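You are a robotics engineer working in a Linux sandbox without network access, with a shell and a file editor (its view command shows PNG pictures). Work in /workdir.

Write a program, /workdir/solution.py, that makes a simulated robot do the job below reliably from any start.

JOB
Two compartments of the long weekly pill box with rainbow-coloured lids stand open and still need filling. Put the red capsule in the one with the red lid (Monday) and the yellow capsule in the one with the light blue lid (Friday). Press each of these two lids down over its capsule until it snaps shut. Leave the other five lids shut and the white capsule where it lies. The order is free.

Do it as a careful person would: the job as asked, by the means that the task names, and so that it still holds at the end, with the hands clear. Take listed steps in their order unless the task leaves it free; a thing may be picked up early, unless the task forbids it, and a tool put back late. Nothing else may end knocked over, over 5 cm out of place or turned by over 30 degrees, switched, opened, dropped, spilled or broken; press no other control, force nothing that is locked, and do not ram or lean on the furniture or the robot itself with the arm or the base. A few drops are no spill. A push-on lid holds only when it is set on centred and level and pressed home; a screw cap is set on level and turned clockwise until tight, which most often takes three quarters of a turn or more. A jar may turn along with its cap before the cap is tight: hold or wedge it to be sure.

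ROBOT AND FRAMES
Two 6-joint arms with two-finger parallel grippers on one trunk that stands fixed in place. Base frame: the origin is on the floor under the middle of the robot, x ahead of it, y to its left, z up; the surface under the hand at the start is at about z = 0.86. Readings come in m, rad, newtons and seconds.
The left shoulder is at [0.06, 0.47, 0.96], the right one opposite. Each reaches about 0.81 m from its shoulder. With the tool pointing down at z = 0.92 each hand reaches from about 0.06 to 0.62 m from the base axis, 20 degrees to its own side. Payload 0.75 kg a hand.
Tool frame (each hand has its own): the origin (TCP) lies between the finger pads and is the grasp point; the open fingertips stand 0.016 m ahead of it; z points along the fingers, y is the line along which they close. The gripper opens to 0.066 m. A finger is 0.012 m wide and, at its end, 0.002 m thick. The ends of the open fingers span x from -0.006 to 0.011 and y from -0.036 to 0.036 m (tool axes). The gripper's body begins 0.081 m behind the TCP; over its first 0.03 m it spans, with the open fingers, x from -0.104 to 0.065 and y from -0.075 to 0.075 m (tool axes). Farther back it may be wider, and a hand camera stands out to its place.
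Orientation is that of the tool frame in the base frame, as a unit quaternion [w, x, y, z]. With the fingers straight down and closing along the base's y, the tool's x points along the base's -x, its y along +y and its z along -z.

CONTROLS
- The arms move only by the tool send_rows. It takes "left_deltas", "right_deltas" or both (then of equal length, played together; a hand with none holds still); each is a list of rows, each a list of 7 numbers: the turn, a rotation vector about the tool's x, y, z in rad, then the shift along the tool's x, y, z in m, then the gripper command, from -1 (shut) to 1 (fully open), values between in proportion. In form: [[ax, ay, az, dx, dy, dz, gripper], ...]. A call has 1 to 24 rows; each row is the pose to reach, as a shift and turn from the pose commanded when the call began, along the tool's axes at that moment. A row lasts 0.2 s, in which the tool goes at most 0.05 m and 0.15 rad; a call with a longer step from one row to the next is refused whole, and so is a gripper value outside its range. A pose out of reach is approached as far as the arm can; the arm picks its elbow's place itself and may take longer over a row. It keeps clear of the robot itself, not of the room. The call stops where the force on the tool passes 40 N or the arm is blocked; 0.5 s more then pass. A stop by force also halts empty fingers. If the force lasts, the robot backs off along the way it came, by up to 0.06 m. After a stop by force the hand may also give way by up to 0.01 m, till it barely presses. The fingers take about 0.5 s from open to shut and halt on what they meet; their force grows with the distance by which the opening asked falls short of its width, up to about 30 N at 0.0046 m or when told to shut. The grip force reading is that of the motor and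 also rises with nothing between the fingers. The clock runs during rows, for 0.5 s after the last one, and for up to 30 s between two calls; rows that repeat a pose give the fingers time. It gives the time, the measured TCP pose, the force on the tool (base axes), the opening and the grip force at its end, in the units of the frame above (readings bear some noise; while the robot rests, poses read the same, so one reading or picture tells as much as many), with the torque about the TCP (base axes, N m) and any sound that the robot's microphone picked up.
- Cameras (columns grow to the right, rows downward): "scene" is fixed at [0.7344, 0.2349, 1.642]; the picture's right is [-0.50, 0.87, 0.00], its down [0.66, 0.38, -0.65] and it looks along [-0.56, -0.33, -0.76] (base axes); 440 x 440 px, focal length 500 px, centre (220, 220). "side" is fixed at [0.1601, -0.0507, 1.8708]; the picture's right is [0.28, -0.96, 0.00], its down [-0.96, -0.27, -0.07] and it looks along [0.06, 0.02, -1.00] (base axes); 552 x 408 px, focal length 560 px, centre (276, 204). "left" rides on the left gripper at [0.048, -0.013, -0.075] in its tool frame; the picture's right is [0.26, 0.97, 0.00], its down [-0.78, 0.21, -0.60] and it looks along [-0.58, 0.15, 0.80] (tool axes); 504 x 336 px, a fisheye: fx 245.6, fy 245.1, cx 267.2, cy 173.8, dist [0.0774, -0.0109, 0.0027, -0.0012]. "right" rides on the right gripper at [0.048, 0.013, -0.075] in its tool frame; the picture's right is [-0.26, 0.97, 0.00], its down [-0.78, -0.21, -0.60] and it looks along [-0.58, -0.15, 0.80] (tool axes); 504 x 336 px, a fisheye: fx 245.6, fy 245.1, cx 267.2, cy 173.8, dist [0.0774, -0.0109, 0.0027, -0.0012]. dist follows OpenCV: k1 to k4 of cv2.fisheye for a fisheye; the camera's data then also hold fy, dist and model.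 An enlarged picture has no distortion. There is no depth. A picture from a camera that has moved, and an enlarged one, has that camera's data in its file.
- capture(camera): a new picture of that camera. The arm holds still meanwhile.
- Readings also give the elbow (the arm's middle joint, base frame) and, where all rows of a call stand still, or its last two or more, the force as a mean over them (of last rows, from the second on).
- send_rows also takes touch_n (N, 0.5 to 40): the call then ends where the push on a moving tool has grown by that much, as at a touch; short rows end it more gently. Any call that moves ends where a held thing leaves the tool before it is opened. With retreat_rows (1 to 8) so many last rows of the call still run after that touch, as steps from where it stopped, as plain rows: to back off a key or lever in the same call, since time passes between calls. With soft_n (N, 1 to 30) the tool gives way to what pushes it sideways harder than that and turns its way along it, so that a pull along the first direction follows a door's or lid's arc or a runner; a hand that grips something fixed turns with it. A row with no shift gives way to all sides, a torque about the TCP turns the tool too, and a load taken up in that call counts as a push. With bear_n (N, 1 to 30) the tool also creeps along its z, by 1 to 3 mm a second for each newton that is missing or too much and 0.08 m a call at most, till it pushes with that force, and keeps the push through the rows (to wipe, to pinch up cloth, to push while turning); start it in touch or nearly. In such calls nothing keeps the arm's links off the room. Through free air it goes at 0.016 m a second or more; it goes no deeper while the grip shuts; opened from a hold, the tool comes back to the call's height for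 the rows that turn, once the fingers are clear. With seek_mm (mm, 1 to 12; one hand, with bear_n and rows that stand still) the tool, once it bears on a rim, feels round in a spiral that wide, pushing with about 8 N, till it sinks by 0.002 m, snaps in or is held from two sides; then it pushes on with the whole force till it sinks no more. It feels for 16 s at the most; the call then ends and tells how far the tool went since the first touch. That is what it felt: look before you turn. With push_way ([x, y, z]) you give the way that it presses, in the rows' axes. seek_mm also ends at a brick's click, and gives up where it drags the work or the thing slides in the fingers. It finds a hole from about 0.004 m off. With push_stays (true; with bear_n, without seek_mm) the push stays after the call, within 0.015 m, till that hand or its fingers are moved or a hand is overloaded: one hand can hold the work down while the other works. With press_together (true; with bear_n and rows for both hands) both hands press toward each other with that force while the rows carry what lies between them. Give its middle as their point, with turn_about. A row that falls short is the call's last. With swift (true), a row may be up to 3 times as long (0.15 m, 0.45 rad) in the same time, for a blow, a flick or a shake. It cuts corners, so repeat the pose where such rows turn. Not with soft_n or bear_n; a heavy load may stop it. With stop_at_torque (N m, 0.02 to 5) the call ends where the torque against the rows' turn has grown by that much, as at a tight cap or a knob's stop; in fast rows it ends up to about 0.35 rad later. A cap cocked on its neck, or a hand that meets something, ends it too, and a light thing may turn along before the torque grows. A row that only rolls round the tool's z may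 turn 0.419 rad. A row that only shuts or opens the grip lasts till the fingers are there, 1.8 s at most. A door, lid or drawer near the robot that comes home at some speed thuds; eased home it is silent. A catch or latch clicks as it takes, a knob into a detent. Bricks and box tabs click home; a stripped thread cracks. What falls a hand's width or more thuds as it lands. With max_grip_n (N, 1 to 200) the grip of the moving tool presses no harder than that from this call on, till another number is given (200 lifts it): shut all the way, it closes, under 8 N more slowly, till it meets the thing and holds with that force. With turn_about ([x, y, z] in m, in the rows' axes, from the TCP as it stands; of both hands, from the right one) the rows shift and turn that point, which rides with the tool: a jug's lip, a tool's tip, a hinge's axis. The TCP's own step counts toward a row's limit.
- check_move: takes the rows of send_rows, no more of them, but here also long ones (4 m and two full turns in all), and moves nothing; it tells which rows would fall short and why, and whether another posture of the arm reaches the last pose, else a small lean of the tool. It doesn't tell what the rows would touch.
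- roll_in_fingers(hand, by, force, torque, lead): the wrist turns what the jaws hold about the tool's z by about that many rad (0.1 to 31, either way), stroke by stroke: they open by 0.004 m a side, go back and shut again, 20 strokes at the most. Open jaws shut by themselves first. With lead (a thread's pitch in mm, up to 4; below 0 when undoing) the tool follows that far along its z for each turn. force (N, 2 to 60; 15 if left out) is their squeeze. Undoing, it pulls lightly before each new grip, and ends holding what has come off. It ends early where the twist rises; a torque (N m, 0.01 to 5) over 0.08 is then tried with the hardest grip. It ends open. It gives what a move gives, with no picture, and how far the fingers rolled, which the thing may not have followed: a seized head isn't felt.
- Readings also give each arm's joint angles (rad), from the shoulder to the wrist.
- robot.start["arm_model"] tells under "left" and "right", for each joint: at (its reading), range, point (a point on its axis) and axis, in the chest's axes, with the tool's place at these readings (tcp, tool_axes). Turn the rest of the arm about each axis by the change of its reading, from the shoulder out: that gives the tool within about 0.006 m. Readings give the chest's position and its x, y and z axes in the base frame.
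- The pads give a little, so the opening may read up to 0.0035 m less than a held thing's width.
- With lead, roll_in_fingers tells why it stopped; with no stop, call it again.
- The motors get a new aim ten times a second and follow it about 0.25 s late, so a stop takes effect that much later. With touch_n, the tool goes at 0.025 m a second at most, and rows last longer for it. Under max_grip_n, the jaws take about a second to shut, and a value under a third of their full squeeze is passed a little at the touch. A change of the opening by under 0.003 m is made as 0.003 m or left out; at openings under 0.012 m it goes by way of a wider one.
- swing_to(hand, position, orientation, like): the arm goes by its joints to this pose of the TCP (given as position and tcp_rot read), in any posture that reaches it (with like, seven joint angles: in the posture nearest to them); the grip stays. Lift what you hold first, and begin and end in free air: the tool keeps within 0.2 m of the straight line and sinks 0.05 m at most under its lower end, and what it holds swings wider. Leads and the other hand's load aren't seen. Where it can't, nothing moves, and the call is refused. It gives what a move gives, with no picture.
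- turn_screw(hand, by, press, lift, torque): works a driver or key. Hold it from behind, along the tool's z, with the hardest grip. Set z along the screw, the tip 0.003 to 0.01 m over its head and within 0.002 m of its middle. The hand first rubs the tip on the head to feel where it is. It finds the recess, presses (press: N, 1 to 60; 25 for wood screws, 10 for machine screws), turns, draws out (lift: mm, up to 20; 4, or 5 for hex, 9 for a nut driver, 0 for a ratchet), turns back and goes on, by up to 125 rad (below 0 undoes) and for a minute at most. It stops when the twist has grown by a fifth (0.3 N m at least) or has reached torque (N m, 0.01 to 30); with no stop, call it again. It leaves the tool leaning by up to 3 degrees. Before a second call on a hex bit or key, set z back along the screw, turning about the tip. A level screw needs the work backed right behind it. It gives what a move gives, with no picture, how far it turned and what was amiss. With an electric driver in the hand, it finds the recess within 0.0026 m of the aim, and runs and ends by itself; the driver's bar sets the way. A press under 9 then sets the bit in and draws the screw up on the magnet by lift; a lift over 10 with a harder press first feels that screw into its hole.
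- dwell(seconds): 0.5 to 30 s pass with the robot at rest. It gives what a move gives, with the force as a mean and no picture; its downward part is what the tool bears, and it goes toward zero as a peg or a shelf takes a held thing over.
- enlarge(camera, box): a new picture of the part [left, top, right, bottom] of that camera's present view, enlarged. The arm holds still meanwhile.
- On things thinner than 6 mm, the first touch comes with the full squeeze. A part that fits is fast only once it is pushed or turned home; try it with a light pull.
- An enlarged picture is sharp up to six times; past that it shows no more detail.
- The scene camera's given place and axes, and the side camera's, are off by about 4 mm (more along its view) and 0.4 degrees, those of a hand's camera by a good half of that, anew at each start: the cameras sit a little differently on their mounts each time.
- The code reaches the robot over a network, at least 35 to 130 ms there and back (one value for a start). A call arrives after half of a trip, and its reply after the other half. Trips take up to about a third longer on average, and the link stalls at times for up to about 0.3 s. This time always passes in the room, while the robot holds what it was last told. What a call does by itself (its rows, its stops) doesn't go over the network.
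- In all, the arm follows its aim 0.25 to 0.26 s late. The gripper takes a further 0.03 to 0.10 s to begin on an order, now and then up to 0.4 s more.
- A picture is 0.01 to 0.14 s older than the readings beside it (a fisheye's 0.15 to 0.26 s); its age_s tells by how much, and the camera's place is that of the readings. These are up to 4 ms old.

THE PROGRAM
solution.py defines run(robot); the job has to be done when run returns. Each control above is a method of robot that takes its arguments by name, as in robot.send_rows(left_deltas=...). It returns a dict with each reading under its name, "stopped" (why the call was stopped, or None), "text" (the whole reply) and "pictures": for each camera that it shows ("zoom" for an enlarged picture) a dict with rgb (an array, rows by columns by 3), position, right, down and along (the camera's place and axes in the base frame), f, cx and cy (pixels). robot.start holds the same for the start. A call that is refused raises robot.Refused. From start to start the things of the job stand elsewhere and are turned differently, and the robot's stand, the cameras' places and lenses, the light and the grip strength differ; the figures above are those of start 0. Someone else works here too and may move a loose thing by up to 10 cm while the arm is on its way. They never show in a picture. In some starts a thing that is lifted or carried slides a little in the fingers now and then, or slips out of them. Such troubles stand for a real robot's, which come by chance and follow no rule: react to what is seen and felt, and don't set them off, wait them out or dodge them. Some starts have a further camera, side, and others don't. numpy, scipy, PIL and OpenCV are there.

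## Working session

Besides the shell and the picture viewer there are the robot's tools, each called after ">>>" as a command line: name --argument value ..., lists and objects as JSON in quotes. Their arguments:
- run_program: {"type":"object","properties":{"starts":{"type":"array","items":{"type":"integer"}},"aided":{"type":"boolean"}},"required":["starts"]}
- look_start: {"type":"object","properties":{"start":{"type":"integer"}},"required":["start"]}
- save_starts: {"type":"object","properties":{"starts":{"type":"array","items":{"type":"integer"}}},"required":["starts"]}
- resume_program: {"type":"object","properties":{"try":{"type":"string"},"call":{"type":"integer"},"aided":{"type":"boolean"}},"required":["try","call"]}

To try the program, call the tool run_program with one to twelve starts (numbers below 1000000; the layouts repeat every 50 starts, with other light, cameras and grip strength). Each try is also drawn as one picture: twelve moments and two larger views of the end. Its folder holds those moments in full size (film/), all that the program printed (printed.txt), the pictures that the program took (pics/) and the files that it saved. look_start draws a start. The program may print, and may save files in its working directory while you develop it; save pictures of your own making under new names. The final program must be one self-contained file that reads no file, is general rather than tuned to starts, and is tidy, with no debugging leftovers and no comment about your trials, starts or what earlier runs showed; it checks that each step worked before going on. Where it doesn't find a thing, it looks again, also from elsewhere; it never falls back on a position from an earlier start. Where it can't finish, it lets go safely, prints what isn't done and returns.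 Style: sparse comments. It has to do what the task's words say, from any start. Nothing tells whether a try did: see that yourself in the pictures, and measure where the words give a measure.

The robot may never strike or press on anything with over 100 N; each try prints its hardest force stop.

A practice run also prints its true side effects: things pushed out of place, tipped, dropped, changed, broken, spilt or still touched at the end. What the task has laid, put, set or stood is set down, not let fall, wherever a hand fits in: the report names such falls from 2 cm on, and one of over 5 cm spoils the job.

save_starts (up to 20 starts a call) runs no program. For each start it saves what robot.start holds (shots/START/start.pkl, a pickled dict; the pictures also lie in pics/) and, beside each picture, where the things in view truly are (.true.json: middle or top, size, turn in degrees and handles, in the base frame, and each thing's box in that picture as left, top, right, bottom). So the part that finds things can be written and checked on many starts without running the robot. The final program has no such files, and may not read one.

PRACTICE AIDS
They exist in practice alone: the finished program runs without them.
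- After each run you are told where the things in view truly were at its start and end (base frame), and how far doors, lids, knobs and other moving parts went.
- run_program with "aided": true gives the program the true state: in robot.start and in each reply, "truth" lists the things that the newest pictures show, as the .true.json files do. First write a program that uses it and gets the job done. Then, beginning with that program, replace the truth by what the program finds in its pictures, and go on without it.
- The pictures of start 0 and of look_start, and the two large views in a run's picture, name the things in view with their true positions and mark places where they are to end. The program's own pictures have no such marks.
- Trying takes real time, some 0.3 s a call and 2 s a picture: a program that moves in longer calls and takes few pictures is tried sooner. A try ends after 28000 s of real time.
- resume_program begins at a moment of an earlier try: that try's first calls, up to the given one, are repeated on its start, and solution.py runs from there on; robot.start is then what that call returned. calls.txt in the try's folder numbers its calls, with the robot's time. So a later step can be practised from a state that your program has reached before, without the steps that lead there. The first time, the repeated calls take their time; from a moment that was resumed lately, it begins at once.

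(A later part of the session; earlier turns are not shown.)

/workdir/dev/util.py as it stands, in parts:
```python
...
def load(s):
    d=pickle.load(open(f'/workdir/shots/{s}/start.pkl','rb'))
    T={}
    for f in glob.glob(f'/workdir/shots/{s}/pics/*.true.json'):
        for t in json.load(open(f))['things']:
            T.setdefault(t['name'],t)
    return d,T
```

View /workdir/runs/003_start0/film.png

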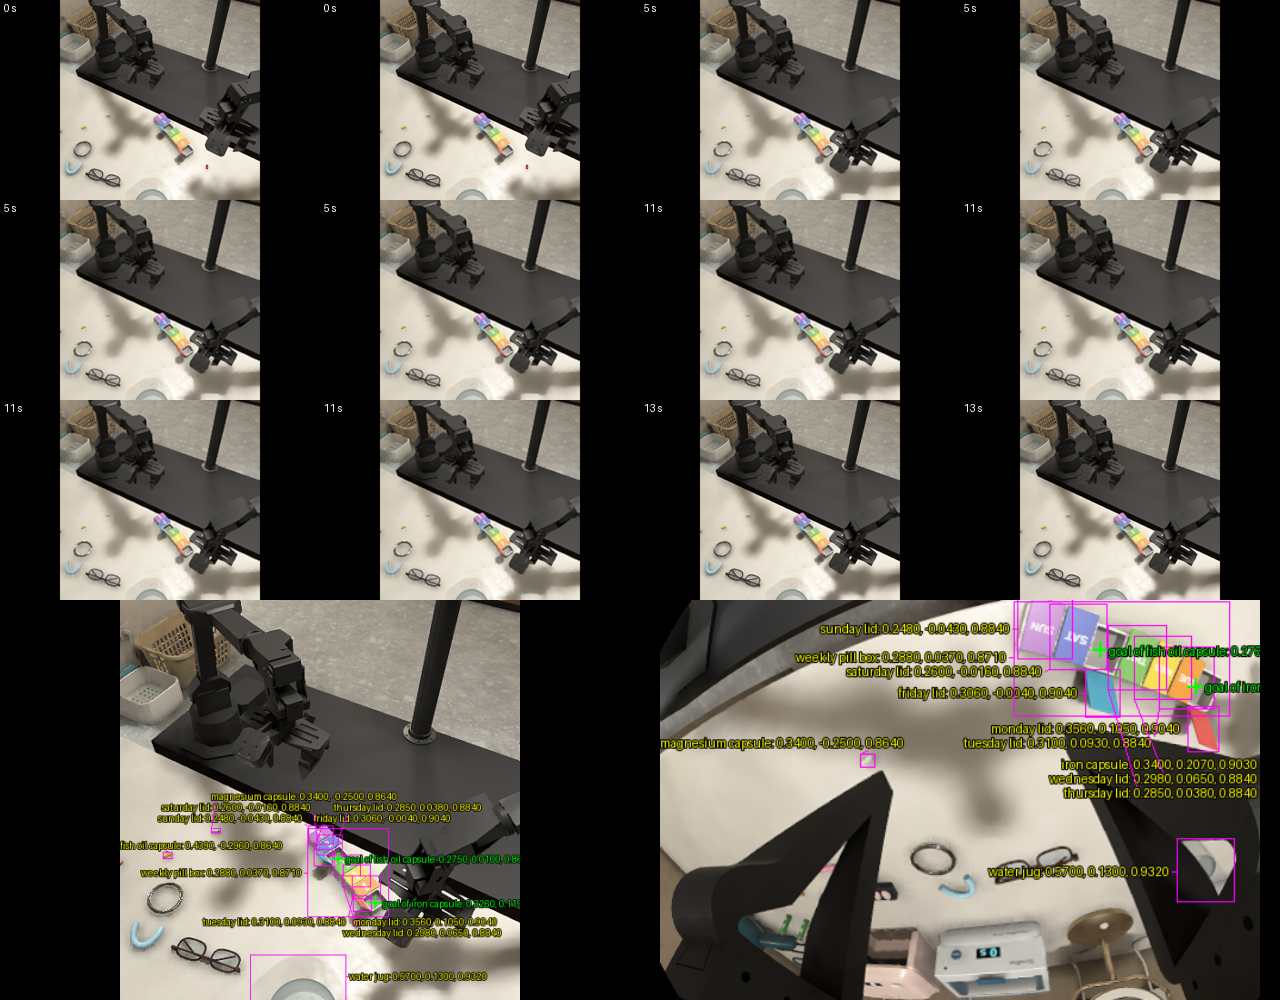

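```bash
cd /workdir; cat > dev/mont.py <<'E'
import sys, glob
from PIL import Image, ImageDraw
def mont(files,out,cols=4,cell=504):
    rows=(len(files)+cols-1)//cols
    ims=[Image.open(f).convert('RGB') for f in files]
    ims=[i.resize((int(i.width*min(cell/i.width,cell/i.height)),int(i.height*min(cell/i.width,cell/i.height))),Image.LANCZOS) for i in ims]
    ch=max(i.height for i in ims)
    im=Image.new('RGB',(cell*cols,ch*rows))
    for k,(i,f) in enumerate(zip(ims,files)):
        ImageDraw.Draw(i).text((3,3),f.split('/')[-1],fill=(0,255,255))
        im.paste(i,(cell*(k%cols),ch*(k//cols)))
    im.save(out)
if __name__=='__main__':
    mont(sys.argv[3:],'/workdir/dev/m.png',int(sys.argv[1]),int(sys.argv[2]))
E
cd runs/003_start0/pics; python3 /workdir/dev/mont.py 4 504 004_left.png 008_left.png 0*_zoom.png; cat 009_zoom.json
```

```text
{"position": [0.2923, 0.1972, 0.9878], "right": [-0.1892, 0.982, -0.0017], "down": [0.7891, 0.1531, 0.5948], "along": [0.5843, 0.1111, -0.8039], "f": 609.4, "cx": 243.3, "cy": 379.8, "age_s": 0.241}
```

View /workdir/dev/m.png

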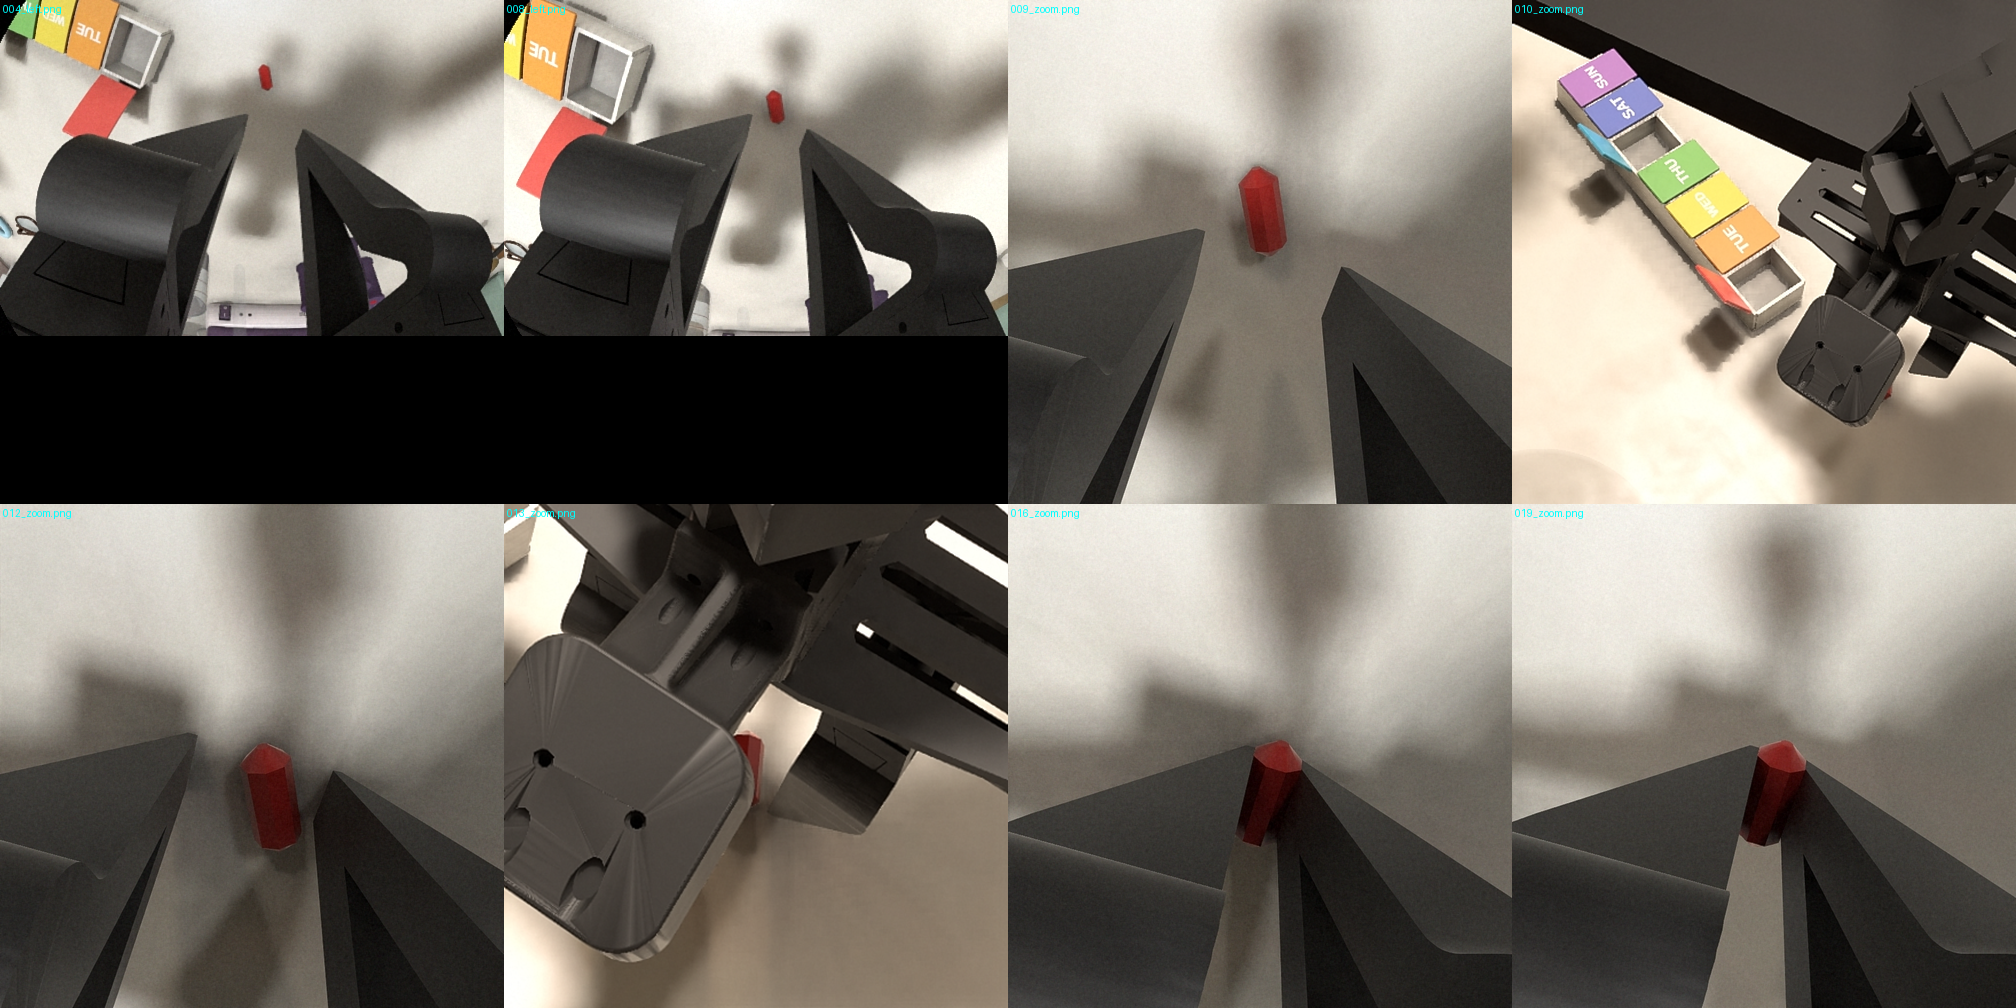

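```bash
cd /workdir; cat > dev/exp_head.py <<'E'
import numpy as np, time, pickle
from scipy.spatial.transform import Rotation as Ro
np.set_printoptions(precision=4, suppress=True, linewidth=200)

def pose(r,h):
    q=r[h+'_tcp_rot']
    return np.array(r[h+'_position']), Ro.from_quat([q[1],q[2],q[3],q[0]]).as_matrix()
def down(yaw):
    return Ro.from_euler('z',yaw).as_matrix()@np.diag([-1.,1,-1])
class A:
    def __init__(s,robot):
        s.robot=robot; s.r=robot.start; s.g={'left':1,'right':1}
        s.cmd={h:(pose(s.r,h)[0],down(0)) for h in s.g}
        s.log=[dict(kind='start',r={k:v for k,v in s.r.items() if k!='pictures'})]
    def rec(s,kind,h,**kw):
        s.log.append(dict(kind=kind,h=h,cmd=s.cmd[h],r={k:v for k,v in s.r.items() if k!='pictures'},**kw))
    def move(s,h,p,R,g=None,step=0.03,hold=0,**kw):
        p0,R0=s.cmd[h]
        if g is not None: s.g[h]=g
        d=R0.T@(np.array(p)-p0); a=Ro.from_matrix(R0.T@R).as_rotvec()
        n=int(min(24-hold,max(1,np.ceil(np.linalg.norm(d)/step),np.ceil(np.linalg.norm(a)/0.14))))
        rows=[[*(a*k/n),*(d*k/n),s.g[h]] for k in list(range(1,n+1))+[n]*hold]
        s.r=s.robot.send_rows(**{h+'_deltas':[[float(v) for v in r] for r in rows]},**kw)
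        s.cmd[h]=(np.array(p),R)
        s.rec('move',h)
    def dwell(s,h,t):
        s.r=s.robot.dwell(seconds=t); s.rec('dwell',h)
    def pic(s,h,cam,box=None,tag=''):
        r=s.robot.capture(camera=cam) if box is None else s.robot.enlarge(camera=cam,box=box)
        s.rec('pic',h,pic=list(r['pictures'].values())[0],cam=cam,tag=tag,truth=r.get('truth'))
    def save(s):
        pickle.dump(s.log,open('log.pkl','wb'))
E
cat dev/exp_head.py - > solution.py <<'E'
def run(robot):
    a=A(robot); rng=np.random.default_rng(1)
    a.move('left',[0.3,0.4,1.1],down(0))
    h='right'
    for c,yaw in (([0.38,-0.15,1.0],0),([0.33,-0.35,1.0],1.0)):
        c=np.array(c); R=down(yaw)
        a.move(h,c,R); a.dwell(h,0.5); a.dwell(h,1); a.dwell(h,4)
        for ax in range(3):
            e=np.eye(3)[ax]
            for v in [4,8,12,16,20,16,12,8,4,0,-4,-8,-12,-8,-4,0]:
                a.move(h,c+e*v/1000,R)
            a.dwell(h,2)
        for k in range(14):
            a.move(h,c+rng.uniform(-0.04,0.04,3),R@Ro.from_rotvec(rng.uniform(-0.15,0.15,3)).as_matrix(),hold=k%2*3)
            a.dwell(h,0.5)
    a.save()
E
```

```text
(no output)
```

>>> run_program --starts '[0,2]'

```text
start 0: the program ran to its end; ended at 181 s after 167 calls; force stops 0; side effects: none; picture: runs/004_start0/film.png
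truly, at the start (base frame, m): iron capsule middle [0.342, 0.207, 0.864], turned 176.0 degrees; monday compartment top [0.326, 0.119, 0.863], turned -115.0 degrees; monday lid middle [0.356, 0.105, 0.904], turned to 120.0 degrees (shut 0.0, open 120.0); fish oil capsule middle [0.439, -0.296, 0.864], turned 129.0 degrees; friday compartment top [0.275, 0.01, 0.863], turned -115.0 degrees; friday lid middle [0.306, -0.004, 0.904], turned to 120.0 degrees (shut 0.0, open 120.0); sunday lid middle [0.248, -0.043, 0.884], turned to -0.0 degrees (shut 0.0, open 120.0); saturday lid middle [0.26, -0.016, 0.884], turned to -0.0 degrees (shut 0.0, open 120.0); thursday lid middle [0.285, 0.038, 0.884], turned to -0.0 degrees (shut 0.0, open 120.0); tuesday lid middle [0.31, 0.093, 0.884], turned to -0.0 degrees (shut 0.0, open 120.0); weekly pill box middle [0.288, 0.037, 0.871], turned -115.0 degrees; wednesday lid middle [0.298, 0.065, 0.884], turned to -0.0 degrees (shut 0.0, open 120.0); magnesium capsule middle [0.34, -0.25, 0.864], turned -90.0 degrees; heated hair roller middle [0.535, 0.335, 0.891], turned -90.0 degrees; water jug middle [0.57, 0.13, 0.932], turned 110.0 degrees; heated hair roller middle [0.59, 0.3, 0.891], turned -90.0 degrees
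truly, at the end (base frame, m): iron capsule middle [0.342, 0.207, 0.864], turned 176.0 degrees; monday compartment top [0.326, 0.119, 0.863], turned -115.0 degrees; monday lid middle [0.356, 0.105, 0.904], turned to 120.0 degrees (shut 0.0, open 120.0); fish oil capsule middle [0.439, -0.296, 0.864], turned 129.0 degrees; friday compartment top [0.275, 0.01, 0.863], turned -115.0 degrees; friday lid middle [0.306, -0.004, 0.904], turned to 120.0 degrees (shut 0.0, open 120.0); magnesium capsule middle [0.34, -0.25, 0.864], turned -90.0 degrees; gel brush middle [0.505, -0.432, 0.865], turned -86.0 degrees; silver bangle middle [0.515, -0.23, 0.864], turned -90.0 degrees; press-on nail stand middle [0.57, -0.37, 0.87], turned -96.0 degrees; open red gel pot middle [0.59, -0.47, 0.869], turned -90.0 degrees; night mouth guard middle [0.594, -0.209, 0.866], turned -70.0 degrees; sanding bit middle [0.56, -0.522, 0.87], turned to 0.0 degrees (shut 0.0, open 360.0); heated hair roller middle [0.535, 0.335, 0.891], turned -90.0 degrees; sunday lid middle [0.248, -0.043, 0.884], turned to -0.0 degrees (shut 0.0, open 120.0); saturday lid middle [0.26, -0.016, 0.884], turned to -0.0 degrees (shut 0.0, open 120.0)
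truly, parts that move: monday lid turns from 0 (shut) to 120 (open) degrees: 120 at the start, 120 to 120 on the way, 120 at the end; friday lid turns from 0 (shut) to 120 (open) degrees: 120 at the start, 120 to 120 on the way, 120 at the end; sunday lid turns from 0 (shut) to 120 (open) degrees: -0 at the start, -0 to -0 on the way, -0 at the end; saturday lid turns from 0 (shut) to 120 (open) degrees: -0 at the start, -0 to -0 on the way, -0 at the end; thursday lid turns from 0 (shut) to 120 (open) degrees: -0 at the start, -0 to -0 on the way, -0 at the end; tuesday lid turns from 0 (shut) to 120 (open) degrees: -0 at the start, -0 to -0 on the way, -0 at the end; wednesday lid turns from 0 (shut) to 120 (open) degrees: -0 at the start, -0 to -0 on the way, -0 at the end; right glasses arm turns from 0 (shut) to 88 (open) degrees: -0 at the start, -0 to -0 on the way, -0 at the end

start 2: the program ran to its end; ended at 183 s after 167 calls; force stops 0; side effects: none; picture: runs/004_start2/film.png
truly, at the start (base frame, m): iron capsule middle [0.447, 0.039, 0.864], turned 157.0 degrees; monday compartment top [0.425, -0.032, 0.863], turned -99.0 degrees; monday lid middle [0.458, -0.037, 0.904], turned to 120.0 degrees (shut 0.0, open 120.0); fish oil capsule middle [0.344, -0.151, 0.864], turned 45.0 degrees; friday compartment top [0.408, -0.151, 0.863], turned -99.0 degrees; friday lid middle [0.44, -0.156, 0.904], turned to 120.0 degrees (shut 0.0, open 120.0); sunday lid middle [0.396, -0.21, 0.884], turned to -0.0 degrees (shut 0.0, open 120.0); saturday lid middle [0.4, -0.18, 0.884], turned to -0.0 degrees (shut 0.0, open 120.0); thursday lid middle [0.409, -0.121, 0.884], turned to -0.0 degrees (shut 0.0, open 120.0); weekly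 pill box middle [0.412, -0.121, 0.871], turned -99.0 degrees; wednesday lid middle [0.413, -0.091, 0.884], turned to -0.0 degrees (shut 0.0, open 120.0); magnesium capsule middle [0.34, -0.35, 0.864], turned -90.0 degrees; tuesday lid middle [0.418, -0.061, 0.884], turned to -0.0 degrees (shut 0.0, open 120.0); silver bangle middle [0.515, -0.33, 0.864], turned -90.0 degrees; right glasses arm middle [0.566, -0.193, 0.873], turned to -0.0 degrees (shut 0.0, open 88.0); left glasses arm middle [0.565, -0.185, 0.869], turned to -0.0 degrees (shut 0.0, open 88.0)
truly, at the end (base frame, m): iron capsule middle [0.447, 0.039, 0.864], turned 157.0 degrees; monday compartment top [0.425, -0.032, 0.863], turned -99.0 degrees; monday lid middle [0.458, -0.037, 0.904], turned to 120.0 degrees (shut 0.0, open 120.0); fish oil capsule middle [0.344, -0.151, 0.864], turned 45.0 degrees; friday compartment top [0.408, -0.151, 0.863], turned -99.0 degrees; friday lid middle [0.44, -0.156, 0.904], turned to 120.0 degrees (shut 0.0, open 120.0); magnesium capsule middle [0.34, -0.35, 0.864], turned -90.0 degrees; sunday lid middle [0.396, -0.21, 0.884], turned to -0.0 degrees (shut 0.0, open 120.0); saturday lid middle [0.4, -0.18, 0.884], turned to -0.0 degrees (shut 0.0, open 120.0); silver bangle middle [0.515, -0.33, 0.864], turned -90.0 degrees; thursday lid middle [0.409, -0.121, 0.884], turned to -0.0 degrees (shut 0.0, open 120.0); weekly pill box middle [0.412, -0.121, 0.871], turned -99.0 degrees; wednesday lid middle [0.413, -0.091, 0.884], turned to -0.0 degrees (shut 0.0, open 120.0); gel brush middle [0.505, -0.532, 0.865], turned -86.0 degrees; night mouth guard middle [0.594, -0.309, 0.866], turned -70.0 degrees; press-on nail stand middle [0.57, -0.47, 0.87], turned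 -96.0 degrees
truly, parts that move: monday lid turns from 0 (shut) to 120 (open) degrees: 120 at the start, 120 to 120 on the way, 120 at the end; friday lid turns from 0 (shut) to 120 (open) degrees: 120 at the start, 120 to 120 on the way, 120 at the end; sunday lid turns from 0 (shut) to 120 (open) degrees: -0 at the start, -0 to -0 on the way, -0 at the end; saturday lid turns from 0 (shut) to 120 (open) degrees: -0 at the start, -0 to -0 on the way, -0 at the end; thursday lid turns from 0 (shut) to 120 (open) degrees: -0 at the start, -0 to -0 on the way, -0 at the end; wednesday lid turns from 0 (shut) to 120 (open) degrees: -0 at the start, -0 to -0 on the way, -0 at the end; tuesday lid turns from 0 (shut) to 120 (open) degrees: -0 at the start, -0 to -0 on the way, -0 at the end; right glasses arm turns from 0 (shut) to 88 (open) degrees: -0 at the start, -0 to -0 on the way, -0 at the end
```

```bash
cd /workdir; python3 -c "import matplotlib" ; cat > dev/kin.py <<'E'
import numpy as np
from scipy.spatial.transform import Rotation as Ro
np.set_printoptions(precision=4, suppress=True, linewidth=200)
def rot(v):
    a=np.linalg.norm(v)
    if a<1e-12: return np.eye(3)
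    x,y,z=v/a; K=np.array([[0,-z,y],[z,0,-x],[-y,x,0]])
    return np.eye(3)+np.sin(a)*K+(1-np.cos(a))*K@K
def pose(r,h):
    q=r[h+'_tcp_rot']
    return np.array(r[h+'_position']), Ro.from_quat([q[1],q[2],q[3],q[0]]).as_matrix()
IDX=[0,1,3,4,5,6]
class Kin:
    def __init__(s,start,h):
        m=start['arm_model'][h]; c=np.array(start['chest position'])
        s.at=np.array(m['at'])[IDX]; s.pt=np.array(m['point'])[IDX]+c; s.ax=np.array(m['axis'])[IDX]
        s.ax/=np.linalg.norm(s.ax,axis=1)[:,None]
        s.tcp=np.array(m['tcp'])+c; s.R=Ro.from_matrix(np.array(m['tool_axes']).T).as_matrix(); s.range=np.array(m['range'])[IDX]
    def fk(s,q):
        R=np.eye(3); t=np.zeros(3); ax=[];pt=[]
        for a,p,d in zip(s.ax,s.pt,q-s.at):
            ax.append(R@a); pt.append(R@p+t)
            Q=rot(a*d); t=t+R@(p-Q@p); R=R@Q
        p=R@s.tcp+t; ax=np.array(ax)
        return p,R@s.R,np.vstack([np.cross(ax,p-np.array(pt)).T,ax.T])
    def ik(s,p,R,q):
        q=np.array(q,float)
        for i in range(30):
            a,B,J=s.fk(q); e=np.r_[p-a,Ro.from_matrix(R@B.T).as_rotvec()]
            if np.abs(e).max()<1e-6: break
            q+=np.linalg.solve(J.T@J+1e-7*np.eye(6),J.T@e)
        return q
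E
cat > dev/an1.py <<'E'
import sys,pickle; from kin import *
L=pickle.load(open(sys.argv[1],'rb')); st=L[0]['r']; h='right'; K=Kin(st,h)
prev=None
for e in L[2:]:
    r=e['r']; q=np.array(r[h+'_joint angles'])[IDX]; p,R=pose(r,h)
    a,B,J=K.fk(q)
    qc=K.ik(*e['cmd'],q); qm=K.ik(p,R,q)
    tau=J.T@np.r_[r[h+'_force'],r[h+'_torque']]
    f=lambda v,n=1:' '.join(f'{x:6.{n}f}' for x in v)
    print(e['kind'][0],f'{r["clock"]:6.1f}','perr',f((p-e['cmd'][0])*1e3),'|dqc',f((qc-(qc if prev is None else prev[0]))*1e3,0),'|dq',f((qm-(qm if prev is None else prev[1]))*1e3,0),'|cmd-q',f((qc-qm)*1e3,0),'|tau',f(tau,2)) 
    prev=(qc,qm)
E
cd dev; python3 an1.py ../runs/004_start0/log.pkl | head -90
```

```text
m    3.6 perr   -2.1    0.4    8.0 |dqc      0      0      0      0      0      0 |dq      0      0      0      0      0      0 |cmd-q     -5      8     14      3    -20     -5 |tau   0.31  -2.25  -1.88   0.13  -0.05   0.04
d    4.7 perr   -1.6    0.2    6.8 |dqc     -0      0     -0     -0      0     -0 |dq     -1      1      2      0     -3     -1 |cmd-q     -4      7     12      3    -16     -4 |tau   0.03  -2.27  -1.86   0.01   0.01   0.06
d    6.2 perr   -1.4    0.0    6.3 |dqc     -0      0     -0     -0      0     -0 |dq     -1      1     -0      1      0     -1 |cmd-q     -3      6     12      1    -16     -3 |tau   0.29  -1.77  -1.15   0.08   0.27  -0.00
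d   10.8 perr   -1.4   -0.3    5.1 |dqc     -0      0     -0      0      0     -0 |dq     -0      2      2      0     -0     -0 |cmd-q     -2      5     10      1    -16     -2 |tau   0.03  -1.81  -0.96  -0.02   0.38   0.07
m   11.6 perr   -2.5   -0.9    2.4 |dqc     -6     10    -16     -0      5     -6 |dq     -5     10     -6     -1      0     -5 |cmd-q     -4      5     -0      3    -11     -4 |tau   0.56   1.56   5.40   0.24   3.25   0.01
m   12.4 perr   -1.9   -1.1    2.9 |dqc     -6     10    -16     -0      5     -6 |dq     -8     10    -17      1      6    -10 |cmd-q     -2      5      1      1    -11      0 |tau   0.10   1.65   5.96   0.01   3.68  -0.01
m   13.2 perr   -3.0   -1.0    2.2 |dqc     -6     11    -16     -0      6     -6 |dq     -4      8    -10     -0      2     -4 |cmd-q     -4      8     -5      1     -7     -2 |tau   0.43   1.45   5.60   0.18   3.50   0.04
m   14.0 perr   -3.1   -0.9    2.8 |dqc     -6     11    -17     -0      6     -6 |dq     -5     12    -20     -1     10     -3 |cmd-q     -4      7     -2      3    -11     -5 |tau   0.56   2.30   6.13   0.25   3.53   0.02
m   14.8 perr   -3.2   -0.9    2.1 |dqc     -6     11    -17     -0      6     -6 |dq     -6     12    -16      1      6     -6 |cmd-q     -4      6     -3      2    -11     -4 |tau   0.32   1.77   5.57   0.15   3.36   0.06
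m   15.6 perr    0.3   -0.5    1.9 |dqc      6    -11     17      0     -6      6 |dq      1     -0      1      0     -1     -1 |cmd-q      1     -4     13      2    -16      2 |tau  -0.15  -1.98  -3.19  -0.12  -1.45  -0.07
m   16.4 perr    0.7   -0.6   -2.5 |dqc      6    -11     17      0     -6      6 |dq      5      1     14      1     -2      5 |cmd-q      2    -16     16      0    -20      4 |tau  -0.34  -1.35  -3.92  -0.18  -2.22  -0.03
m   17.1 perr    1.4   -0.3   -5.9 |dqc      6    -11     16      0     -6      6 |dq      6      0     11     -1     -2      6 |cmd-q      2    -26     21      2    -24      4 |tau   0.03  -1.04  -4.93  -0.03  -3.19  -0.03
m   17.9 perr    1.7   -0.1  -11.4 |dqc      6    -10     16      0     -5      6 |dq      6     -1     20      0    -11      6 |cmd-q      2    -36     16      2    -19      4 |tau  -0.31  -0.28  -5.80  -0.17  -4.25  -0.05
m   18.7 perr    2.0   -0.2  -11.1 |dqc      6    -10     16      0     -5      6 |dq      5    -10     14      0     -4      5 |cmd-q      3    -36     17      2    -20      5 |tau  -0.50  -0.89  -6.13  -0.30  -4.14  -0.07
m   19.5 perr    1.1   -0.6  -10.1 |dqc      6    -10     15      0     -5      6 |dq      8    -15     20     -1     -6      8 |cmd-q      1    -31     13      3    -19      3 |tau  -0.44  -0.89  -5.77  -0.23  -3.80  -0.04
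m   20.3 perr    1.2   -0.3  -10.4 |dqc      6    -10     15      0     -5      6 |dq      6     -8     13      2     -4      6 |cmd-q      2    -33     15      1    -20      4 |tau  -0.38  -0.69  -5.84  -0.23  -3.98  -0.04
m   21.1 perr    1.7    0.4  -10.9 |dqc      6    -10     15      0     -5      6 |dq      7     -7     12      0     -5      7 |cmd-q      2    -36     18      1    -20      4 |tau  -0.27  -0.91  -6.00  -0.15  -3.95  -0.06
m   21.9 perr   -1.9    0.1  -10.7 |dqc     -6     10    -15     -0      5     -6 |dq     -0     -1      1     -1     -1     -0 |cmd-q     -4    -26      2      2    -14     -2 |tau   0.47   2.85   2.73   0.20   0.54   0.03
m   22.7 perr   -2.2   -1.0   -8.2 |dqc     -6     10    -15     -0      5     -6 |dq     -8      0     -9      1      2     -6 |cmd-q     -2    -16     -4      1    -10     -3 |tau  -0.23   2.77   3.33  -0.12   0.89   0.03
m   23.5 perr   -2.0   -0.5   -1.8 |dqc     -6     10    -15     -0      5     -6 |dq     -6     -1    -21     -0      7     -6 |cmd-q     -3     -5      2      1    -12     -3 |tau   0.26   1.93   4.58   0.09   2.34   0.05
d   26.0 perr   -1.4   -0.3   -1.2 |dqc      0     -0      0     -0     -0      0 |dq     -1     -0     -2     -0     -1     -1 |cmd-q     -2     -5      4      1    -11     -2 |tau   0.26   1.49   3.31   0.14   1.63   0.07
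m   26.8 perr   -0.8   -3.0    1.4 |dqc      6     10    -16      0      5      6 |dq      1      2    -12     -0      7     -1 |cmd-q      3      3      0      1    -13      5 |tau  -0.52   1.53   5.19  -0.30   3.10  -0.03
m   27.6 perr   -0.7   -2.9    3.1 |dqc      6     10    -16      0      5      6 |dq      6      6    -15      0      3      6 |cmd-q      3      7     -0      1    -11      5 |tau  -0.17   1.77   5.67  -0.12   3.35  -0.05
m   28.4 perr   -0.8   -3.0    3.8 |dqc      6     11    -16      0      6      6 |dq      7     11    -19     -1     10      7 |cmd-q      2      7      2      3    -15      4 |tau  -0.40   2.33   6.23  -0.23   3.58  -0.04
m   29.2 perr   -1.0   -1.9    2.9 |dqc      6     11    -17      0      6      6 |dq      7     14    -19      1      6      5 |cmd-q      1      3      5      1    -15      5 |tau  -0.39   1.39   5.53  -0.23   3.50  -0.03
m   30.0 perr   -0.8   -2.2    3.3 |dqc      6     11    -17      0      6      6 |dq      5     11    -18      0      7      7 |cmd-q      1      3      6      1    -16      3 |tau  -0.17   1.87   5.76  -0.06   3.48  -0.01
m   30.8 perr   -0.4    1.8    2.8 |dqc     -6    -11     17     -0     -6     -6 |dq     -1      1     -0     -0     -1     -1 |cmd-q     -4     -9     23      1    -21     -2 |tau   0.71  -2.36  -3.12   0.31  -1.04   0.05
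m   31.6 perr   -0.6    1.9   -3.8 |dqc     -6    -11     17     -0     -6     -6 |dq     -6      1     21      0     -8     -6 |cmd-q     -4    -20     19      1    -20     -2 |tau   0.29  -1.56  -4.25   0.11  -2.42   0.02
m   32.4 perr   -0.9    1.8   -9.1 |dqc     -6    -11     16     -0     -6     -6 |dq     -6     -2     21      0     -8     -4 |cmd-q     -5    -29     14      1    -18     -5 |tau  -0.00  -1.34  -5.62   0.00  -3.62   0.04
m   33.2 perr   -1.0    2.1  -11.5 |dqc     -6    -10     16     -0     -5     -6 |dq     -5     -5     16     -0     -5     -5 |cmd-q     -5    -34     14      1    -18     -5 |tau   0.14  -0.76  -5.92   0.09  -4.11   0.02
m   34.0 perr   -0.2    1.8  -11.3 |dqc     -6    -10     16     -0     -5     -6 |dq     -8     -9     14     -0     -4     -8 |cmd-q     -4    -36     16      1    -19     -4 |tau   0.54  -0.28  -5.85   0.20  -4.28  -0.00
m   34.8 perr   -0.6    1.4   -9.9 |dqc     -6    -10     15     -0     -5     -6 |dq     -6    -13     15     -0     -2     -6 |cmd-q     -4    -33     16      2    -22     -4 |tau   0.11  -0.55  -6.10   0.03  -4.29   0.06
m   35.5 perr   -0.9    1.6  -10.4 |dqc     -6    -10     15     -0     -5     -6 |dq     -5    -10     17     -0     -7     -7 |cmd-q     -5    -33     14      2    -20     -3 |tau   0.28  -0.58  -5.96   0.13  -4.13  -0.00
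m   36.3 perr   -1.2    1.5  -10.4 |dqc     -6    -10     15     -0     -5     -6 |dq     -7    -12     18      1     -8     -5 |cmd-q     -5    -31     11      1    -17     -5 |tau   0.22  -0.61  -5.65   0.11  -3.80   0.04
m   37.1 perr   -1.2   -2.4  -10.1 |dqc      6     10    -15      0      5      6 |dq      0      0     -1     -0      1     -2 |cmd-q      2    -21     -3      1    -13      4 |tau  -0.34   2.87   2.71  -0.21   0.44  -0.03
m   37.9 perr   -1.0   -1.9   -5.3 |dqc      6     10    -15      0      5      6 |dq      7      1    -18     -1      4      5 |cmd-q      1    -12     -0      2    -12      5 |tau   0.24   2.59   4.07   0.08   1.59  -0.05
m   38.7 perr   -0.6   -2.8   -0.1 |dqc      6     10    -15      0      5      6 |dq      4     -2    -15      2      4      5 |cmd-q      3      0     -1      0    -11      5 |tau  -0.26   1.92   4.93  -0.16   2.64  -0.02
d   41.3 perr   -0.5   -1.8    0.9 |dqc      0      0      0     -0     -0      0 |dq      1      3     -7      0      5     -1 |cmd-q      2     -2      6      0    -15      6 |tau  -0.24   1.46   3.77  -0.14   2.00   0.01
m   42.1 perr   -0.9   -2.2   -1.5 |dqc      0     -1    -12     -0     13      0 |dq      0     -0     -5     -0      8      0 |cmd-q      2     -3     -1      0    -10      6 |tau  -0.19   2.12   4.70  -0.16   2.34  -0.04
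m   42.9 perr   -0.9   -2.3   -2.1 |dqc      0     -1    -12     -0     13      0 |dq      0     -0    -11     -1     13      3 |cmd-q      2     -4     -2      1    -10      3 |tau  -0.07   1.90   4.71  -0.06   2.47  -0.04
m   43.6 perr   -0.4   -2.1   -1.5 |dqc      0     -1    -12     -0     13      0 |dq     -0     -1    -14      0     12     -0 |cmd-q      2     -3     -0      1     -9      4 |tau  -0.12   2.12   4.96  -0.10   2.56  -0.02
m   44.4 perr   -0.4   -1.7   -0.8 |dqc      0     -1    -13     -0     13      0 |dq      1      0    -16      0     16      1 |cmd-q      1     -4      3      1    -12      3 |tau  -0.03   2.06   4.38  -0.07   2.19  -0.01
m   45.2 perr    0.0   -1.0    0.1 |dqc      0     -0    -13     -0     13      0 |dq      1      1    -19     -1     16      1 |cmd-q      0     -6      9      3    -15      2 |tau   0.11   2.10   4.85   0.03   2.53  -0.02
m   46.0 perr    0.5   -0.3    4.2 |dqc      0      0     13      0    -13     -0 |dq     -0     -0     -0      1     -4     -0 |cmd-q      1     -5     22      1    -24      3 |tau   0.37  -1.94  -2.48   0.08  -0.69  -0.05
m   46.8 perr    0.7    0.0    4.5 |dqc     -0      1     13      0    -13     -0 |dq      0      2     10      0    -12      0 |cmd-q      0     -6     25      1    -25      2 |tau  -0.16  -1.51  -2.50  -0.06  -0.95  -0.03
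m   47.6 perr    0.8   -0.1    4.9 |dqc     -0      1     12      0    -13     -0 |dq     -0     -2     15      0    -16     -0 |cmd-q      1     -4     23      1    -23      3 |tau  -0.08  -1.99  -2.60  -0.03  -0.76  -0.01
m   48.4 perr    0.7   -0.2    5.2 |dqc     -0      1     12      0    -13     -0 |dq      0      0     12     -0    -12     -2 |cmd-q      1     -3     22      1    -23      5 |tau   0.19  -2.10  -2.62   0.09  -0.74  -0.03
m   49.2 perr    0.6    0.0    5.3 |dqc     -0      1     12      0    -13     -0 |dq      0      1     11      0    -12      0 |cmd-q      0     -3     23      1    -24      4 |tau   0.02  -2.11  -2.69   0.02  -0.75  -0.05
m   50.0 perr    0.6   -0.2    5.6 |dqc     -0      1     11      0    -13     -0 |dq     -1     -1     13      1    -14     -1 |cmd-q      1     -1     21      0    -22      5 |tau  -0.42  -2.41  -2.64  -0.19  -0.59  -0.03
m   50.8 perr    0.3   -0.3    6.0 |dqc     -0      1     11      0    -13     -0 |dq      0      0     12      0    -12      0 |cmd-q      1      0     20      0    -23      5 |tau  -0.11  -2.18  -2.92  -0.07  -0.90  -0.05
m   51.5 perr    0.6    0.0    7.7 |dqc     -0      2     11      0    -13     -0 |dq      1     -1      9     -1    -12      1 |cmd-q      0      2     22      1    -23      4 |tau   0.22  -2.46  -2.61   0.06  -0.52   0.01
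m   52.3 perr    0.1   -0.7    2.5 |dqc      0     -2    -11     -0     13      0 |dq     -0      1      2     -0      2     -0 |cmd-q      1     -1      9      1    -13      4 |tau  -0.04   0.48   2.38  -0.05   1.37  -0.03
m   53.1 perr   -1.2   -1.7   -0.3 |dqc      0     -1    -11     -0     13      0 |dq      0     -0     -4     -0     12      0 |cmd-q      0     -2      2      1    -13      4 |tau   0.05   1.94   5.04   0.02   2.71   0.01
m   53.9 perr   -1.4   -1.6   -1.4 |dqc      0     -1    -11     -0     13      0 |dq      0     -1     -8      0      9      0 |cmd-q     -0     -2     -2      1     -9      4 |tau  -0.28   2.13   4.77  -0.17   2.45  -0.04
d   56.5 perr   -1.0   -1.3   -0.7 |dqc     -0      0     -0     -0      0      0 |dq     -0      2     -5     -0      3     -0 |cmd-q     -0     -4      3      1    -12      4 |tau   0.01   1.43   3.73   0.02   1.99  -0.01
m   57.6 perr   -1.0   -2.7    4.4 |dqc    105    159   -149   -129     58     90 |dq    101    146   -145   -123     58     87 |cmd-q      4     10     -1     -5    -12      7 |tau  -0.10   1.47   5.67   0.40   3.80  -0.07
d   58.6 perr   -1.1   -2.4    4.4 |dqc     -0     -0      0      0     -0     -0 |dq      1      2     -3     -1      3      1 |cmd-q      3      8      2     -4    -14      6 |tau  -0.80   1.21   4.26   0.05   2.84  -0.03
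m   60.4 perr    1.4   -0.1  -10.9 |dqc   -224   -133    104    288    -68   -209 |dq   -222    -93     92    282    -65   -204 |cmd-q      1    -32     14      2    -17      0 |tau  -0.10   0.43  -3.27   0.09  -3.00   0.01
d   61.5 perr    1.2   -0.2  -10.8 |dqc     -0      0     -0      0      0     -0 |dq      0     -1      1      0     -0      0 |cmd-q      1    -32     13      2    -17      0 |tau  -0.30  -0.40  -5.19   0.19  -3.96   0.01
m   62.5 perr    2.0   -0.7  -11.5 |dqc    207    -51    139   -235   -142    193 |dq    199    -48    137   -222   -141    180 |cmd-q      9    -34     15    -11    -18     14 |tau   0.07  -0.37  -5.74  -0.11  -4.03  -0.03
d   63.6 perr    1.7   -0.7  -11.8 |dqc      0     -0      0      0     -0     -0 |dq      2     -1      3     -4     -3     -1 |cmd-q      6    -33     12     -6    -15     14 |tau   0.15  -0.28  -5.73  -0.01  -4.01  -0.01
m   65.2 perr    1.9    1.3  -10.6 |dqc   -100   -123     54    117     99     55 |dq    -94   -127     61    110     86     62 |cmd-q      1    -29      5      1     -2      7 |tau  -0.10  -0.28  -5.19  -0.09  -3.83  -0.05
d   66.2 perr    1.8    1.1  -10.6 |dqc      0     -0      0      0     -0      0 |dq     -0     -1      1      0     -0     -0 |cmd-q      1    -28      4      1     -2      7 |tau   0.03   0.05  -4.68  -0.03  -3.58   0.00
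m   67.4 perr   -5.4   -2.9    1.7 |dqc     -3    205   -242    -72    -28      1 |dq     -1    165   -226    -66    -16      4 |cmd-q     -1     12    -12     -6    -14      4 |tau  -0.14   1.58   5.66   0.10   4.08   0.00
d   68.5 perr   -4.2   -2.2    1.9 |dqc     -0      0     -0      0      0     -0 |dq      1      3     -5     -3     -1      1 |cmd-q     -2      9     -7     -3    -14      4 |tau   0.13   1.14   4.68   0.21   3.57   0.02
m   70.3 perr    0.7    1.6  -10.8 |dqc    -23    -73     87     -1    187    -41 |dq    -24    -33     71     -2    182    -39 |cmd-q     -1    -31      9     -1     -8      2 |tau   0.43  -0.38  -5.37   0.20  -4.34  -0.02
d   71.4 perr    0.5    1.4  -10.7 |dqc      0      0      0      0      0      0 |dq     -0     -1      1     -0     -0     -0 |cmd-q     -1    -30      8     -1     -8      2 |tau   0.26  -0.07  -4.80   0.14  -4.05  -0.04
m   72.4 perr    1.3   -1.0   -9.8 |dqc     47   -114    213    154   -251      3 |dq     45   -115    211    145   -244      8 |cmd-q      0    -29     10      8    -15     -3 |tau  -0.52  -0.31  -5.05  -0.09  -3.37  -0.02
d   73.5 perr    0.5   -0.5  -10.0 |dqc     -0     -0      0      0     -0     -0 |dq      0     -4      6      4     -7      1 |cmd-q      0    -26      4      4     -8     -4 |tau  -0.64   0.03  -5.12  -0.09  -3.51  -0.02
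m   75.0 perr   -4.1    0.2    2.7 |dqc    -52     99   -251   -121    225    -58 |dq    -46     66   -245   -115    227    -53 |cmd-q     -5      8     -2     -3     -9    -10 |tau   0.18   1.38   5.34   0.23   3.24   0.06
d   76.1 perr   -3.9    0.3    2.8 |dqc     -0      0     -0     -0      0     -0 |dq     -0      1     -2     -0      1     -0 |cmd-q     -5      7     -1     -3    -10     -9 |tau   0.29   1.07   4.79   0.28   3.02   0.03
m   77.1 perr   -2.0   -2.5    2.7 |dqc    182     38    -10   -125    -14    200 |dq    174     37     -9   -122    -12    186 |cmd-q      2      8     -2     -6    -12      4 |tau  -0.01   1.66   5.50   0.42   3.68  -0.07
d   78.2 perr   -1.9   -1.4    2.6 |dqc     -0     -0      0      0     -0     -0 |dq      3      3     -4     -4      1      3 |cmd-q     -1      4      2     -1    -12      1 |tau  -0.99   1.22   5.23  -0.00   3.76  -0.05
m   80.0 perr    0.7    4.0   -9.3 |dqc   -154    -48     29    125    157   -257 |dq   -150    -12     18    125    152   -252 |cmd-q     -5    -32     14     -1     -8     -4 |tau   0.39  -0.51  -5.61   0.09  -4.40   0.06
d   81.1 perr    0.6    3.8   -9.3 |dqc      0      0     -0      0      0      0 |dq     -0     -1      1     -0     -0     -0 |cmd-q     -5    -31     12     -1     -7     -3 |tau  -0.01   0.12  -4.64  -0.12  -3.97   0.04
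m   81.8 perr    1.3    2.0   -8.3 |dqc    -29    -21     84     15   -100    -86 |dq    -33    -13     69     15    -79    -89 |cmd-q     -1    -40     27     -1    -28     -1 |tau  -0.02  -0.32  -5.68  -0.09  -3.90   0.03
d   82.9 perr    1.3    2.0   -8.8 |dqc      0      0      0      0      0      0 |dq     -0     -2      4      0     -5     -0 |cmd-q     -1    -38     23     -1    -23     -0 |tau  -0.47  -0.35  -5.18  -0.30  -3.48   0.06
m   84.5 perr   -2.7   -3.8    3.6 |dqc    173     59   -125   -183     -8    232 |dq    169      8    -95   -178    -20    222 |cmd-q      3     13     -8     -6    -11      9 |tau  -1.01   0.99   4.84   0.05   3.65  -0.04
d   85.6 perr   -2.6   -3.6    3.7 |dqc     -0     -0      0      0     -0     -0 |dq      0      1     -2      0      1     -0 |cmd-q      3     13     -6     -6    -12      9 |tau  -0.54   1.18   4.79   0.25   3.48  -0.03
m   86.8 perr   -2.1   -0.4    6.5 |dqc   -245     26     16    310   -143   -124 |dq   -237     34     -7    297   -130   -106 |cmd-q     -5      4     16      7    -25     -9 |tau   0.35  -0.82   0.75   0.04   1.32   0.01
d   87.9 perr   -0.6    0.7    5.5 |dqc      0      0     -0     -0      0      0 |dq     -2      2      1      5     -9     -3 |cmd-q     -3      2     16      2    -16     -6 |tau   0.03  -2.25  -2.48   0.16  -0.61   0.04
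m   89.5 perr   -0.9   -2.4    2.6 |dqc     78    143   -250    -31    175   -116 |dq     72    139   -233    -26    168   -122 |cmd-q      4      6     -2     -3     -9      0 |tau   0.38   2.86   6.49  -0.12   4.17   0.02
d   90.5 perr   -0.8   -2.3    2.7 |dqc      0      0     -0      0      0      0 |dq      0      1     -1      0      1      0 |cmd-q      4      5     -0     -3    -10      0 |tau   0.14   2.18   5.72  -0.17   3.86   0.04
m   93.0 perr    0.1    1.6   -1.4 |dqc   -329   -683    958   -111   -287  -1249 |dq   -324   -657    942   -109   -274  -1251 |cmd-q     -1    -21     16     -6    -22      2 |tau  -0.16   0.25  -4.24   0.09  -2.52   0.08
d   94.0 perr   -0.4    0.8   -1.8 |dqc      0     -0      0      0     -0     -0 |dq     -2     -2      4     -0     -1     -2 |cmd-q      1    -19     12     -6    -21      4 |tau  -0.03   0.24  -4.32   0.20  -2.60   0.09
d   95.7 perr   -0.6    0.7   -1.9 |dqc      0     -0      0      0      0     -0 |dq     -0     -1      1     -0     -0     -0 |cmd-q      1    -18     11     -6    -20      4 |tau   0.20   0.11  -4.02   0.34  -2.37   0.11
d  100.2 perr   -0.9    0.3   -1.9 |dqc     -0     -0      0      0      0     -0 |dq     -1     -1      1     -0     -0     -1 |cmd-q      2    -16     10     -6    -20      5 |tau  -0.04   0.35  -2.97   0.12  -1.91   0.06
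m  101.0 perr   -4.2   -1.0   -1.2 |dqc     -5     12    -12     -0      0     -5 |dq     -5     -1     -1      0      0     -5 |cmd-q      1     -3     -1     -6    -20      4 |tau   0.19   1.89   3.38   0.26   1.08   0.08
m  101.8 perr   -4.6   -0.8    2.1 |dqc     -5     12    -12     -0      0     -5 |dq     -5      1    -12      1     -0     -5 |cmd-q      1      8     -1     -7    -20      4 |tau   0.19   1.14   4.36   0.23   2.30   0.05
m  102.6 perr   -5.1   -0.8    3.1 |dqc     -5     12    -12     -0      0     -5 |dq     -3      8    -12     -2      2     -3 |cmd-q     -1     12     -2     -5    -21      2 |tau   0.36   0.88   4.65   0.34   2.67   0.05Traceback (most recent call last):
  File "<string>", line 1, in <module>
    import matplotlib
ModuleNotFoundError: No module named 'matplotlib'
Traceback (most recent call last):
  File "/workdir/dev/an1.py", line 10, in <module>
    print(e['kind'][0],f'{r["clock"]:6.1f}','perr',f((p-e['cmd'][0])*1e3),'|dqc',f((qc-(qc if prev is None else prev[0]))*1e3,0),'|dq',f((qm-(qm if prev is None else prev[1]))*1e3,0),'|cmd-q',f((qc-qm)*1e3,0),'|tau',f(tau,2))
    ~~~~~^^^^^^^^^^^^^^^^^^^^^^^^^^^^^^^^^^^^^^^^^^^^^^^^^^^^^^^^^^^^^^^^^^^^^^^^^^^^^^^^^^^^^^^^^^^^^^^^^^^^^^^^^^^^^^^^^^^^^^^^^^^^^^^^^^^^^^^^^^^^^^^^^^^^^^^^^^^^^^^^^^^^^^^^^^^^^^^^^^^^^^^^^^^^^^^^^^^^^^^^^^^^^^^^^^^^^^^^
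BrokenPipeError: [Errno 32] Broken pipe
```

```bash
cd /workdir/dev; cat > an2.py <<'E'
import sys,pickle; from kin import *
for fn in sys.argv[1:]:
    L=pickle.load(open(fn,'rb')); st=L[0]['r']; h='right'; K=Kin(st,h)
    rows=[];prev=None; fkerr=[]
    for e in L[2:]:
        r=e['r']; q=np.array(r[h+'_joint angles'])[IDX]; p,R=pose(r,h)
        a,B,J=K.fk(q); fkerr.append(np.r_[(a-p)*1e3,Ro.from_matrix(B@R.T).as_rotvec()*1e3])
        qc=K.ik(*e['cmd'],q); qm=K.ik(p,R,q)
        if prev is not None and e['kind']=='move': rows.append((qm-prev,qc-qm))
        prev=qm
    print(fn,'fk err',np.mean(fkerr,0),np.std(fkerr,0))
    dq=np.array([r[0] for r in rows])*1e3; e=np.array([r[1] for r in rows])*1e3
    n=len(dq)//2
    for part in (slice(0,n),slice(n+1,None)):
      for lo,hi in ((4,25),(25,5000)):
        out=[]
        for j in range(6):
            d=dq[part,j]; x=e[part,j]
            P=x[(d>lo)&(d<hi)];N=x[(d<-lo)&(d>-hi)]
            out.append(f'mid {(P.mean()+N.mean())/2:5.1f} h {(P.mean()-N.mean())/2:4.1f} sd {(P.std()+N.std())/2:3.1f}' if len(P) and len(N) else ' '*23)
        print(lo,' | '.join(out))
E
python3 an2.py ../runs/004_start*/log.pkl
```

```text
../runs/004_start0/log.pkl fk err [ 0.1589 -0.0212 -0.0192  0.0367 -0.2858 -0.1668] [0.2324 0.2389 0.3037 1.1066 1.0806 0.9921]
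4 mid  -0.9 h  2.7 sd 0.9 | mid -13.7 h 20.3 sd 2.6 | mid   9.4 h  8.3 sd 4.2 |                         | mid -15.7 h  3.6 sd 2.9 | mid   0.2 h  3.4 sd 1.7
25 mid   0.6 h  3.1 sd 2.6 | mid -11.6 h 19.5 sd 2.3 | mid   4.2 h  9.2 sd 5.6 | mid  -1.1 h  4.5 sd 3.0 | mid -14.4 h  6.3 sd 4.0 | mid   2.6 h  5.5 sd 3.8
4 mid   3.1 h  3.0 sd 1.4 | mid  -5.9 h 15.1 sd 2.1 | mid   9.7 h  8.6 sd 2.1 |                         | mid -17.5 h  4.6 sd 2.0 | mid   6.6 h  3.8 sd 2.3
25 mid   5.7 h  4.4 sd 2.4 | mid  -3.3 h 12.7 sd 3.4 | mid   8.7 h  6.6 sd 4.0 | mid  -6.0 h  5.0 sd 2.9 | mid -15.9 h  3.8 sd 3.3 | mid   6.8 h  6.6 sd 2.8
../runs/004_start2/log.pkl fk err [ 0.0683 -0.0651  0.054   0.471  -0.1644 -0.0148] [0.2569 0.25   0.2894 1.0529 1.2    1.1588]
4 mid   1.3 h  2.8 sd 1.0 | mid -17.5 h 20.4 sd 2.3 | mid   8.7 h  8.5 sd 4.7 | mid   1.0 h  2.5 sd 0.0 | mid -13.9 h  3.0 sd 4.2 | mid   3.4 h  3.3 sd 1.9
25 mid   0.5 h  4.2 sd 1.6 | mid -12.8 h 20.9 sd 2.5 | mid   3.5 h 14.7 sd 5.0 | mid   0.0 h  5.7 sd 3.4 | mid -11.0 h  6.2 sd 4.9 | mid   1.8 h  5.8 sd 3.3
4 mid   2.8 h  2.9 sd 2.5 | mid  -5.2 h 15.5 sd 2.4 | mid   5.7 h 10.4 sd 2.5 |                         | mid -12.8 h  5.3 sd 1.7 | mid   6.4 h  3.8 sd 2.8
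25 mid   3.8 h  4.7 sd 4.1 | mid  -2.4 h 13.8 sd 3.3 | mid   0.2 h 10.4 sd 4.4 | mid  -5.2 h  5.4 sd 2.4 | mid  -7.8 h  6.6 sd 3.8 | mid   5.7 h  6.0 sd 4.1
```

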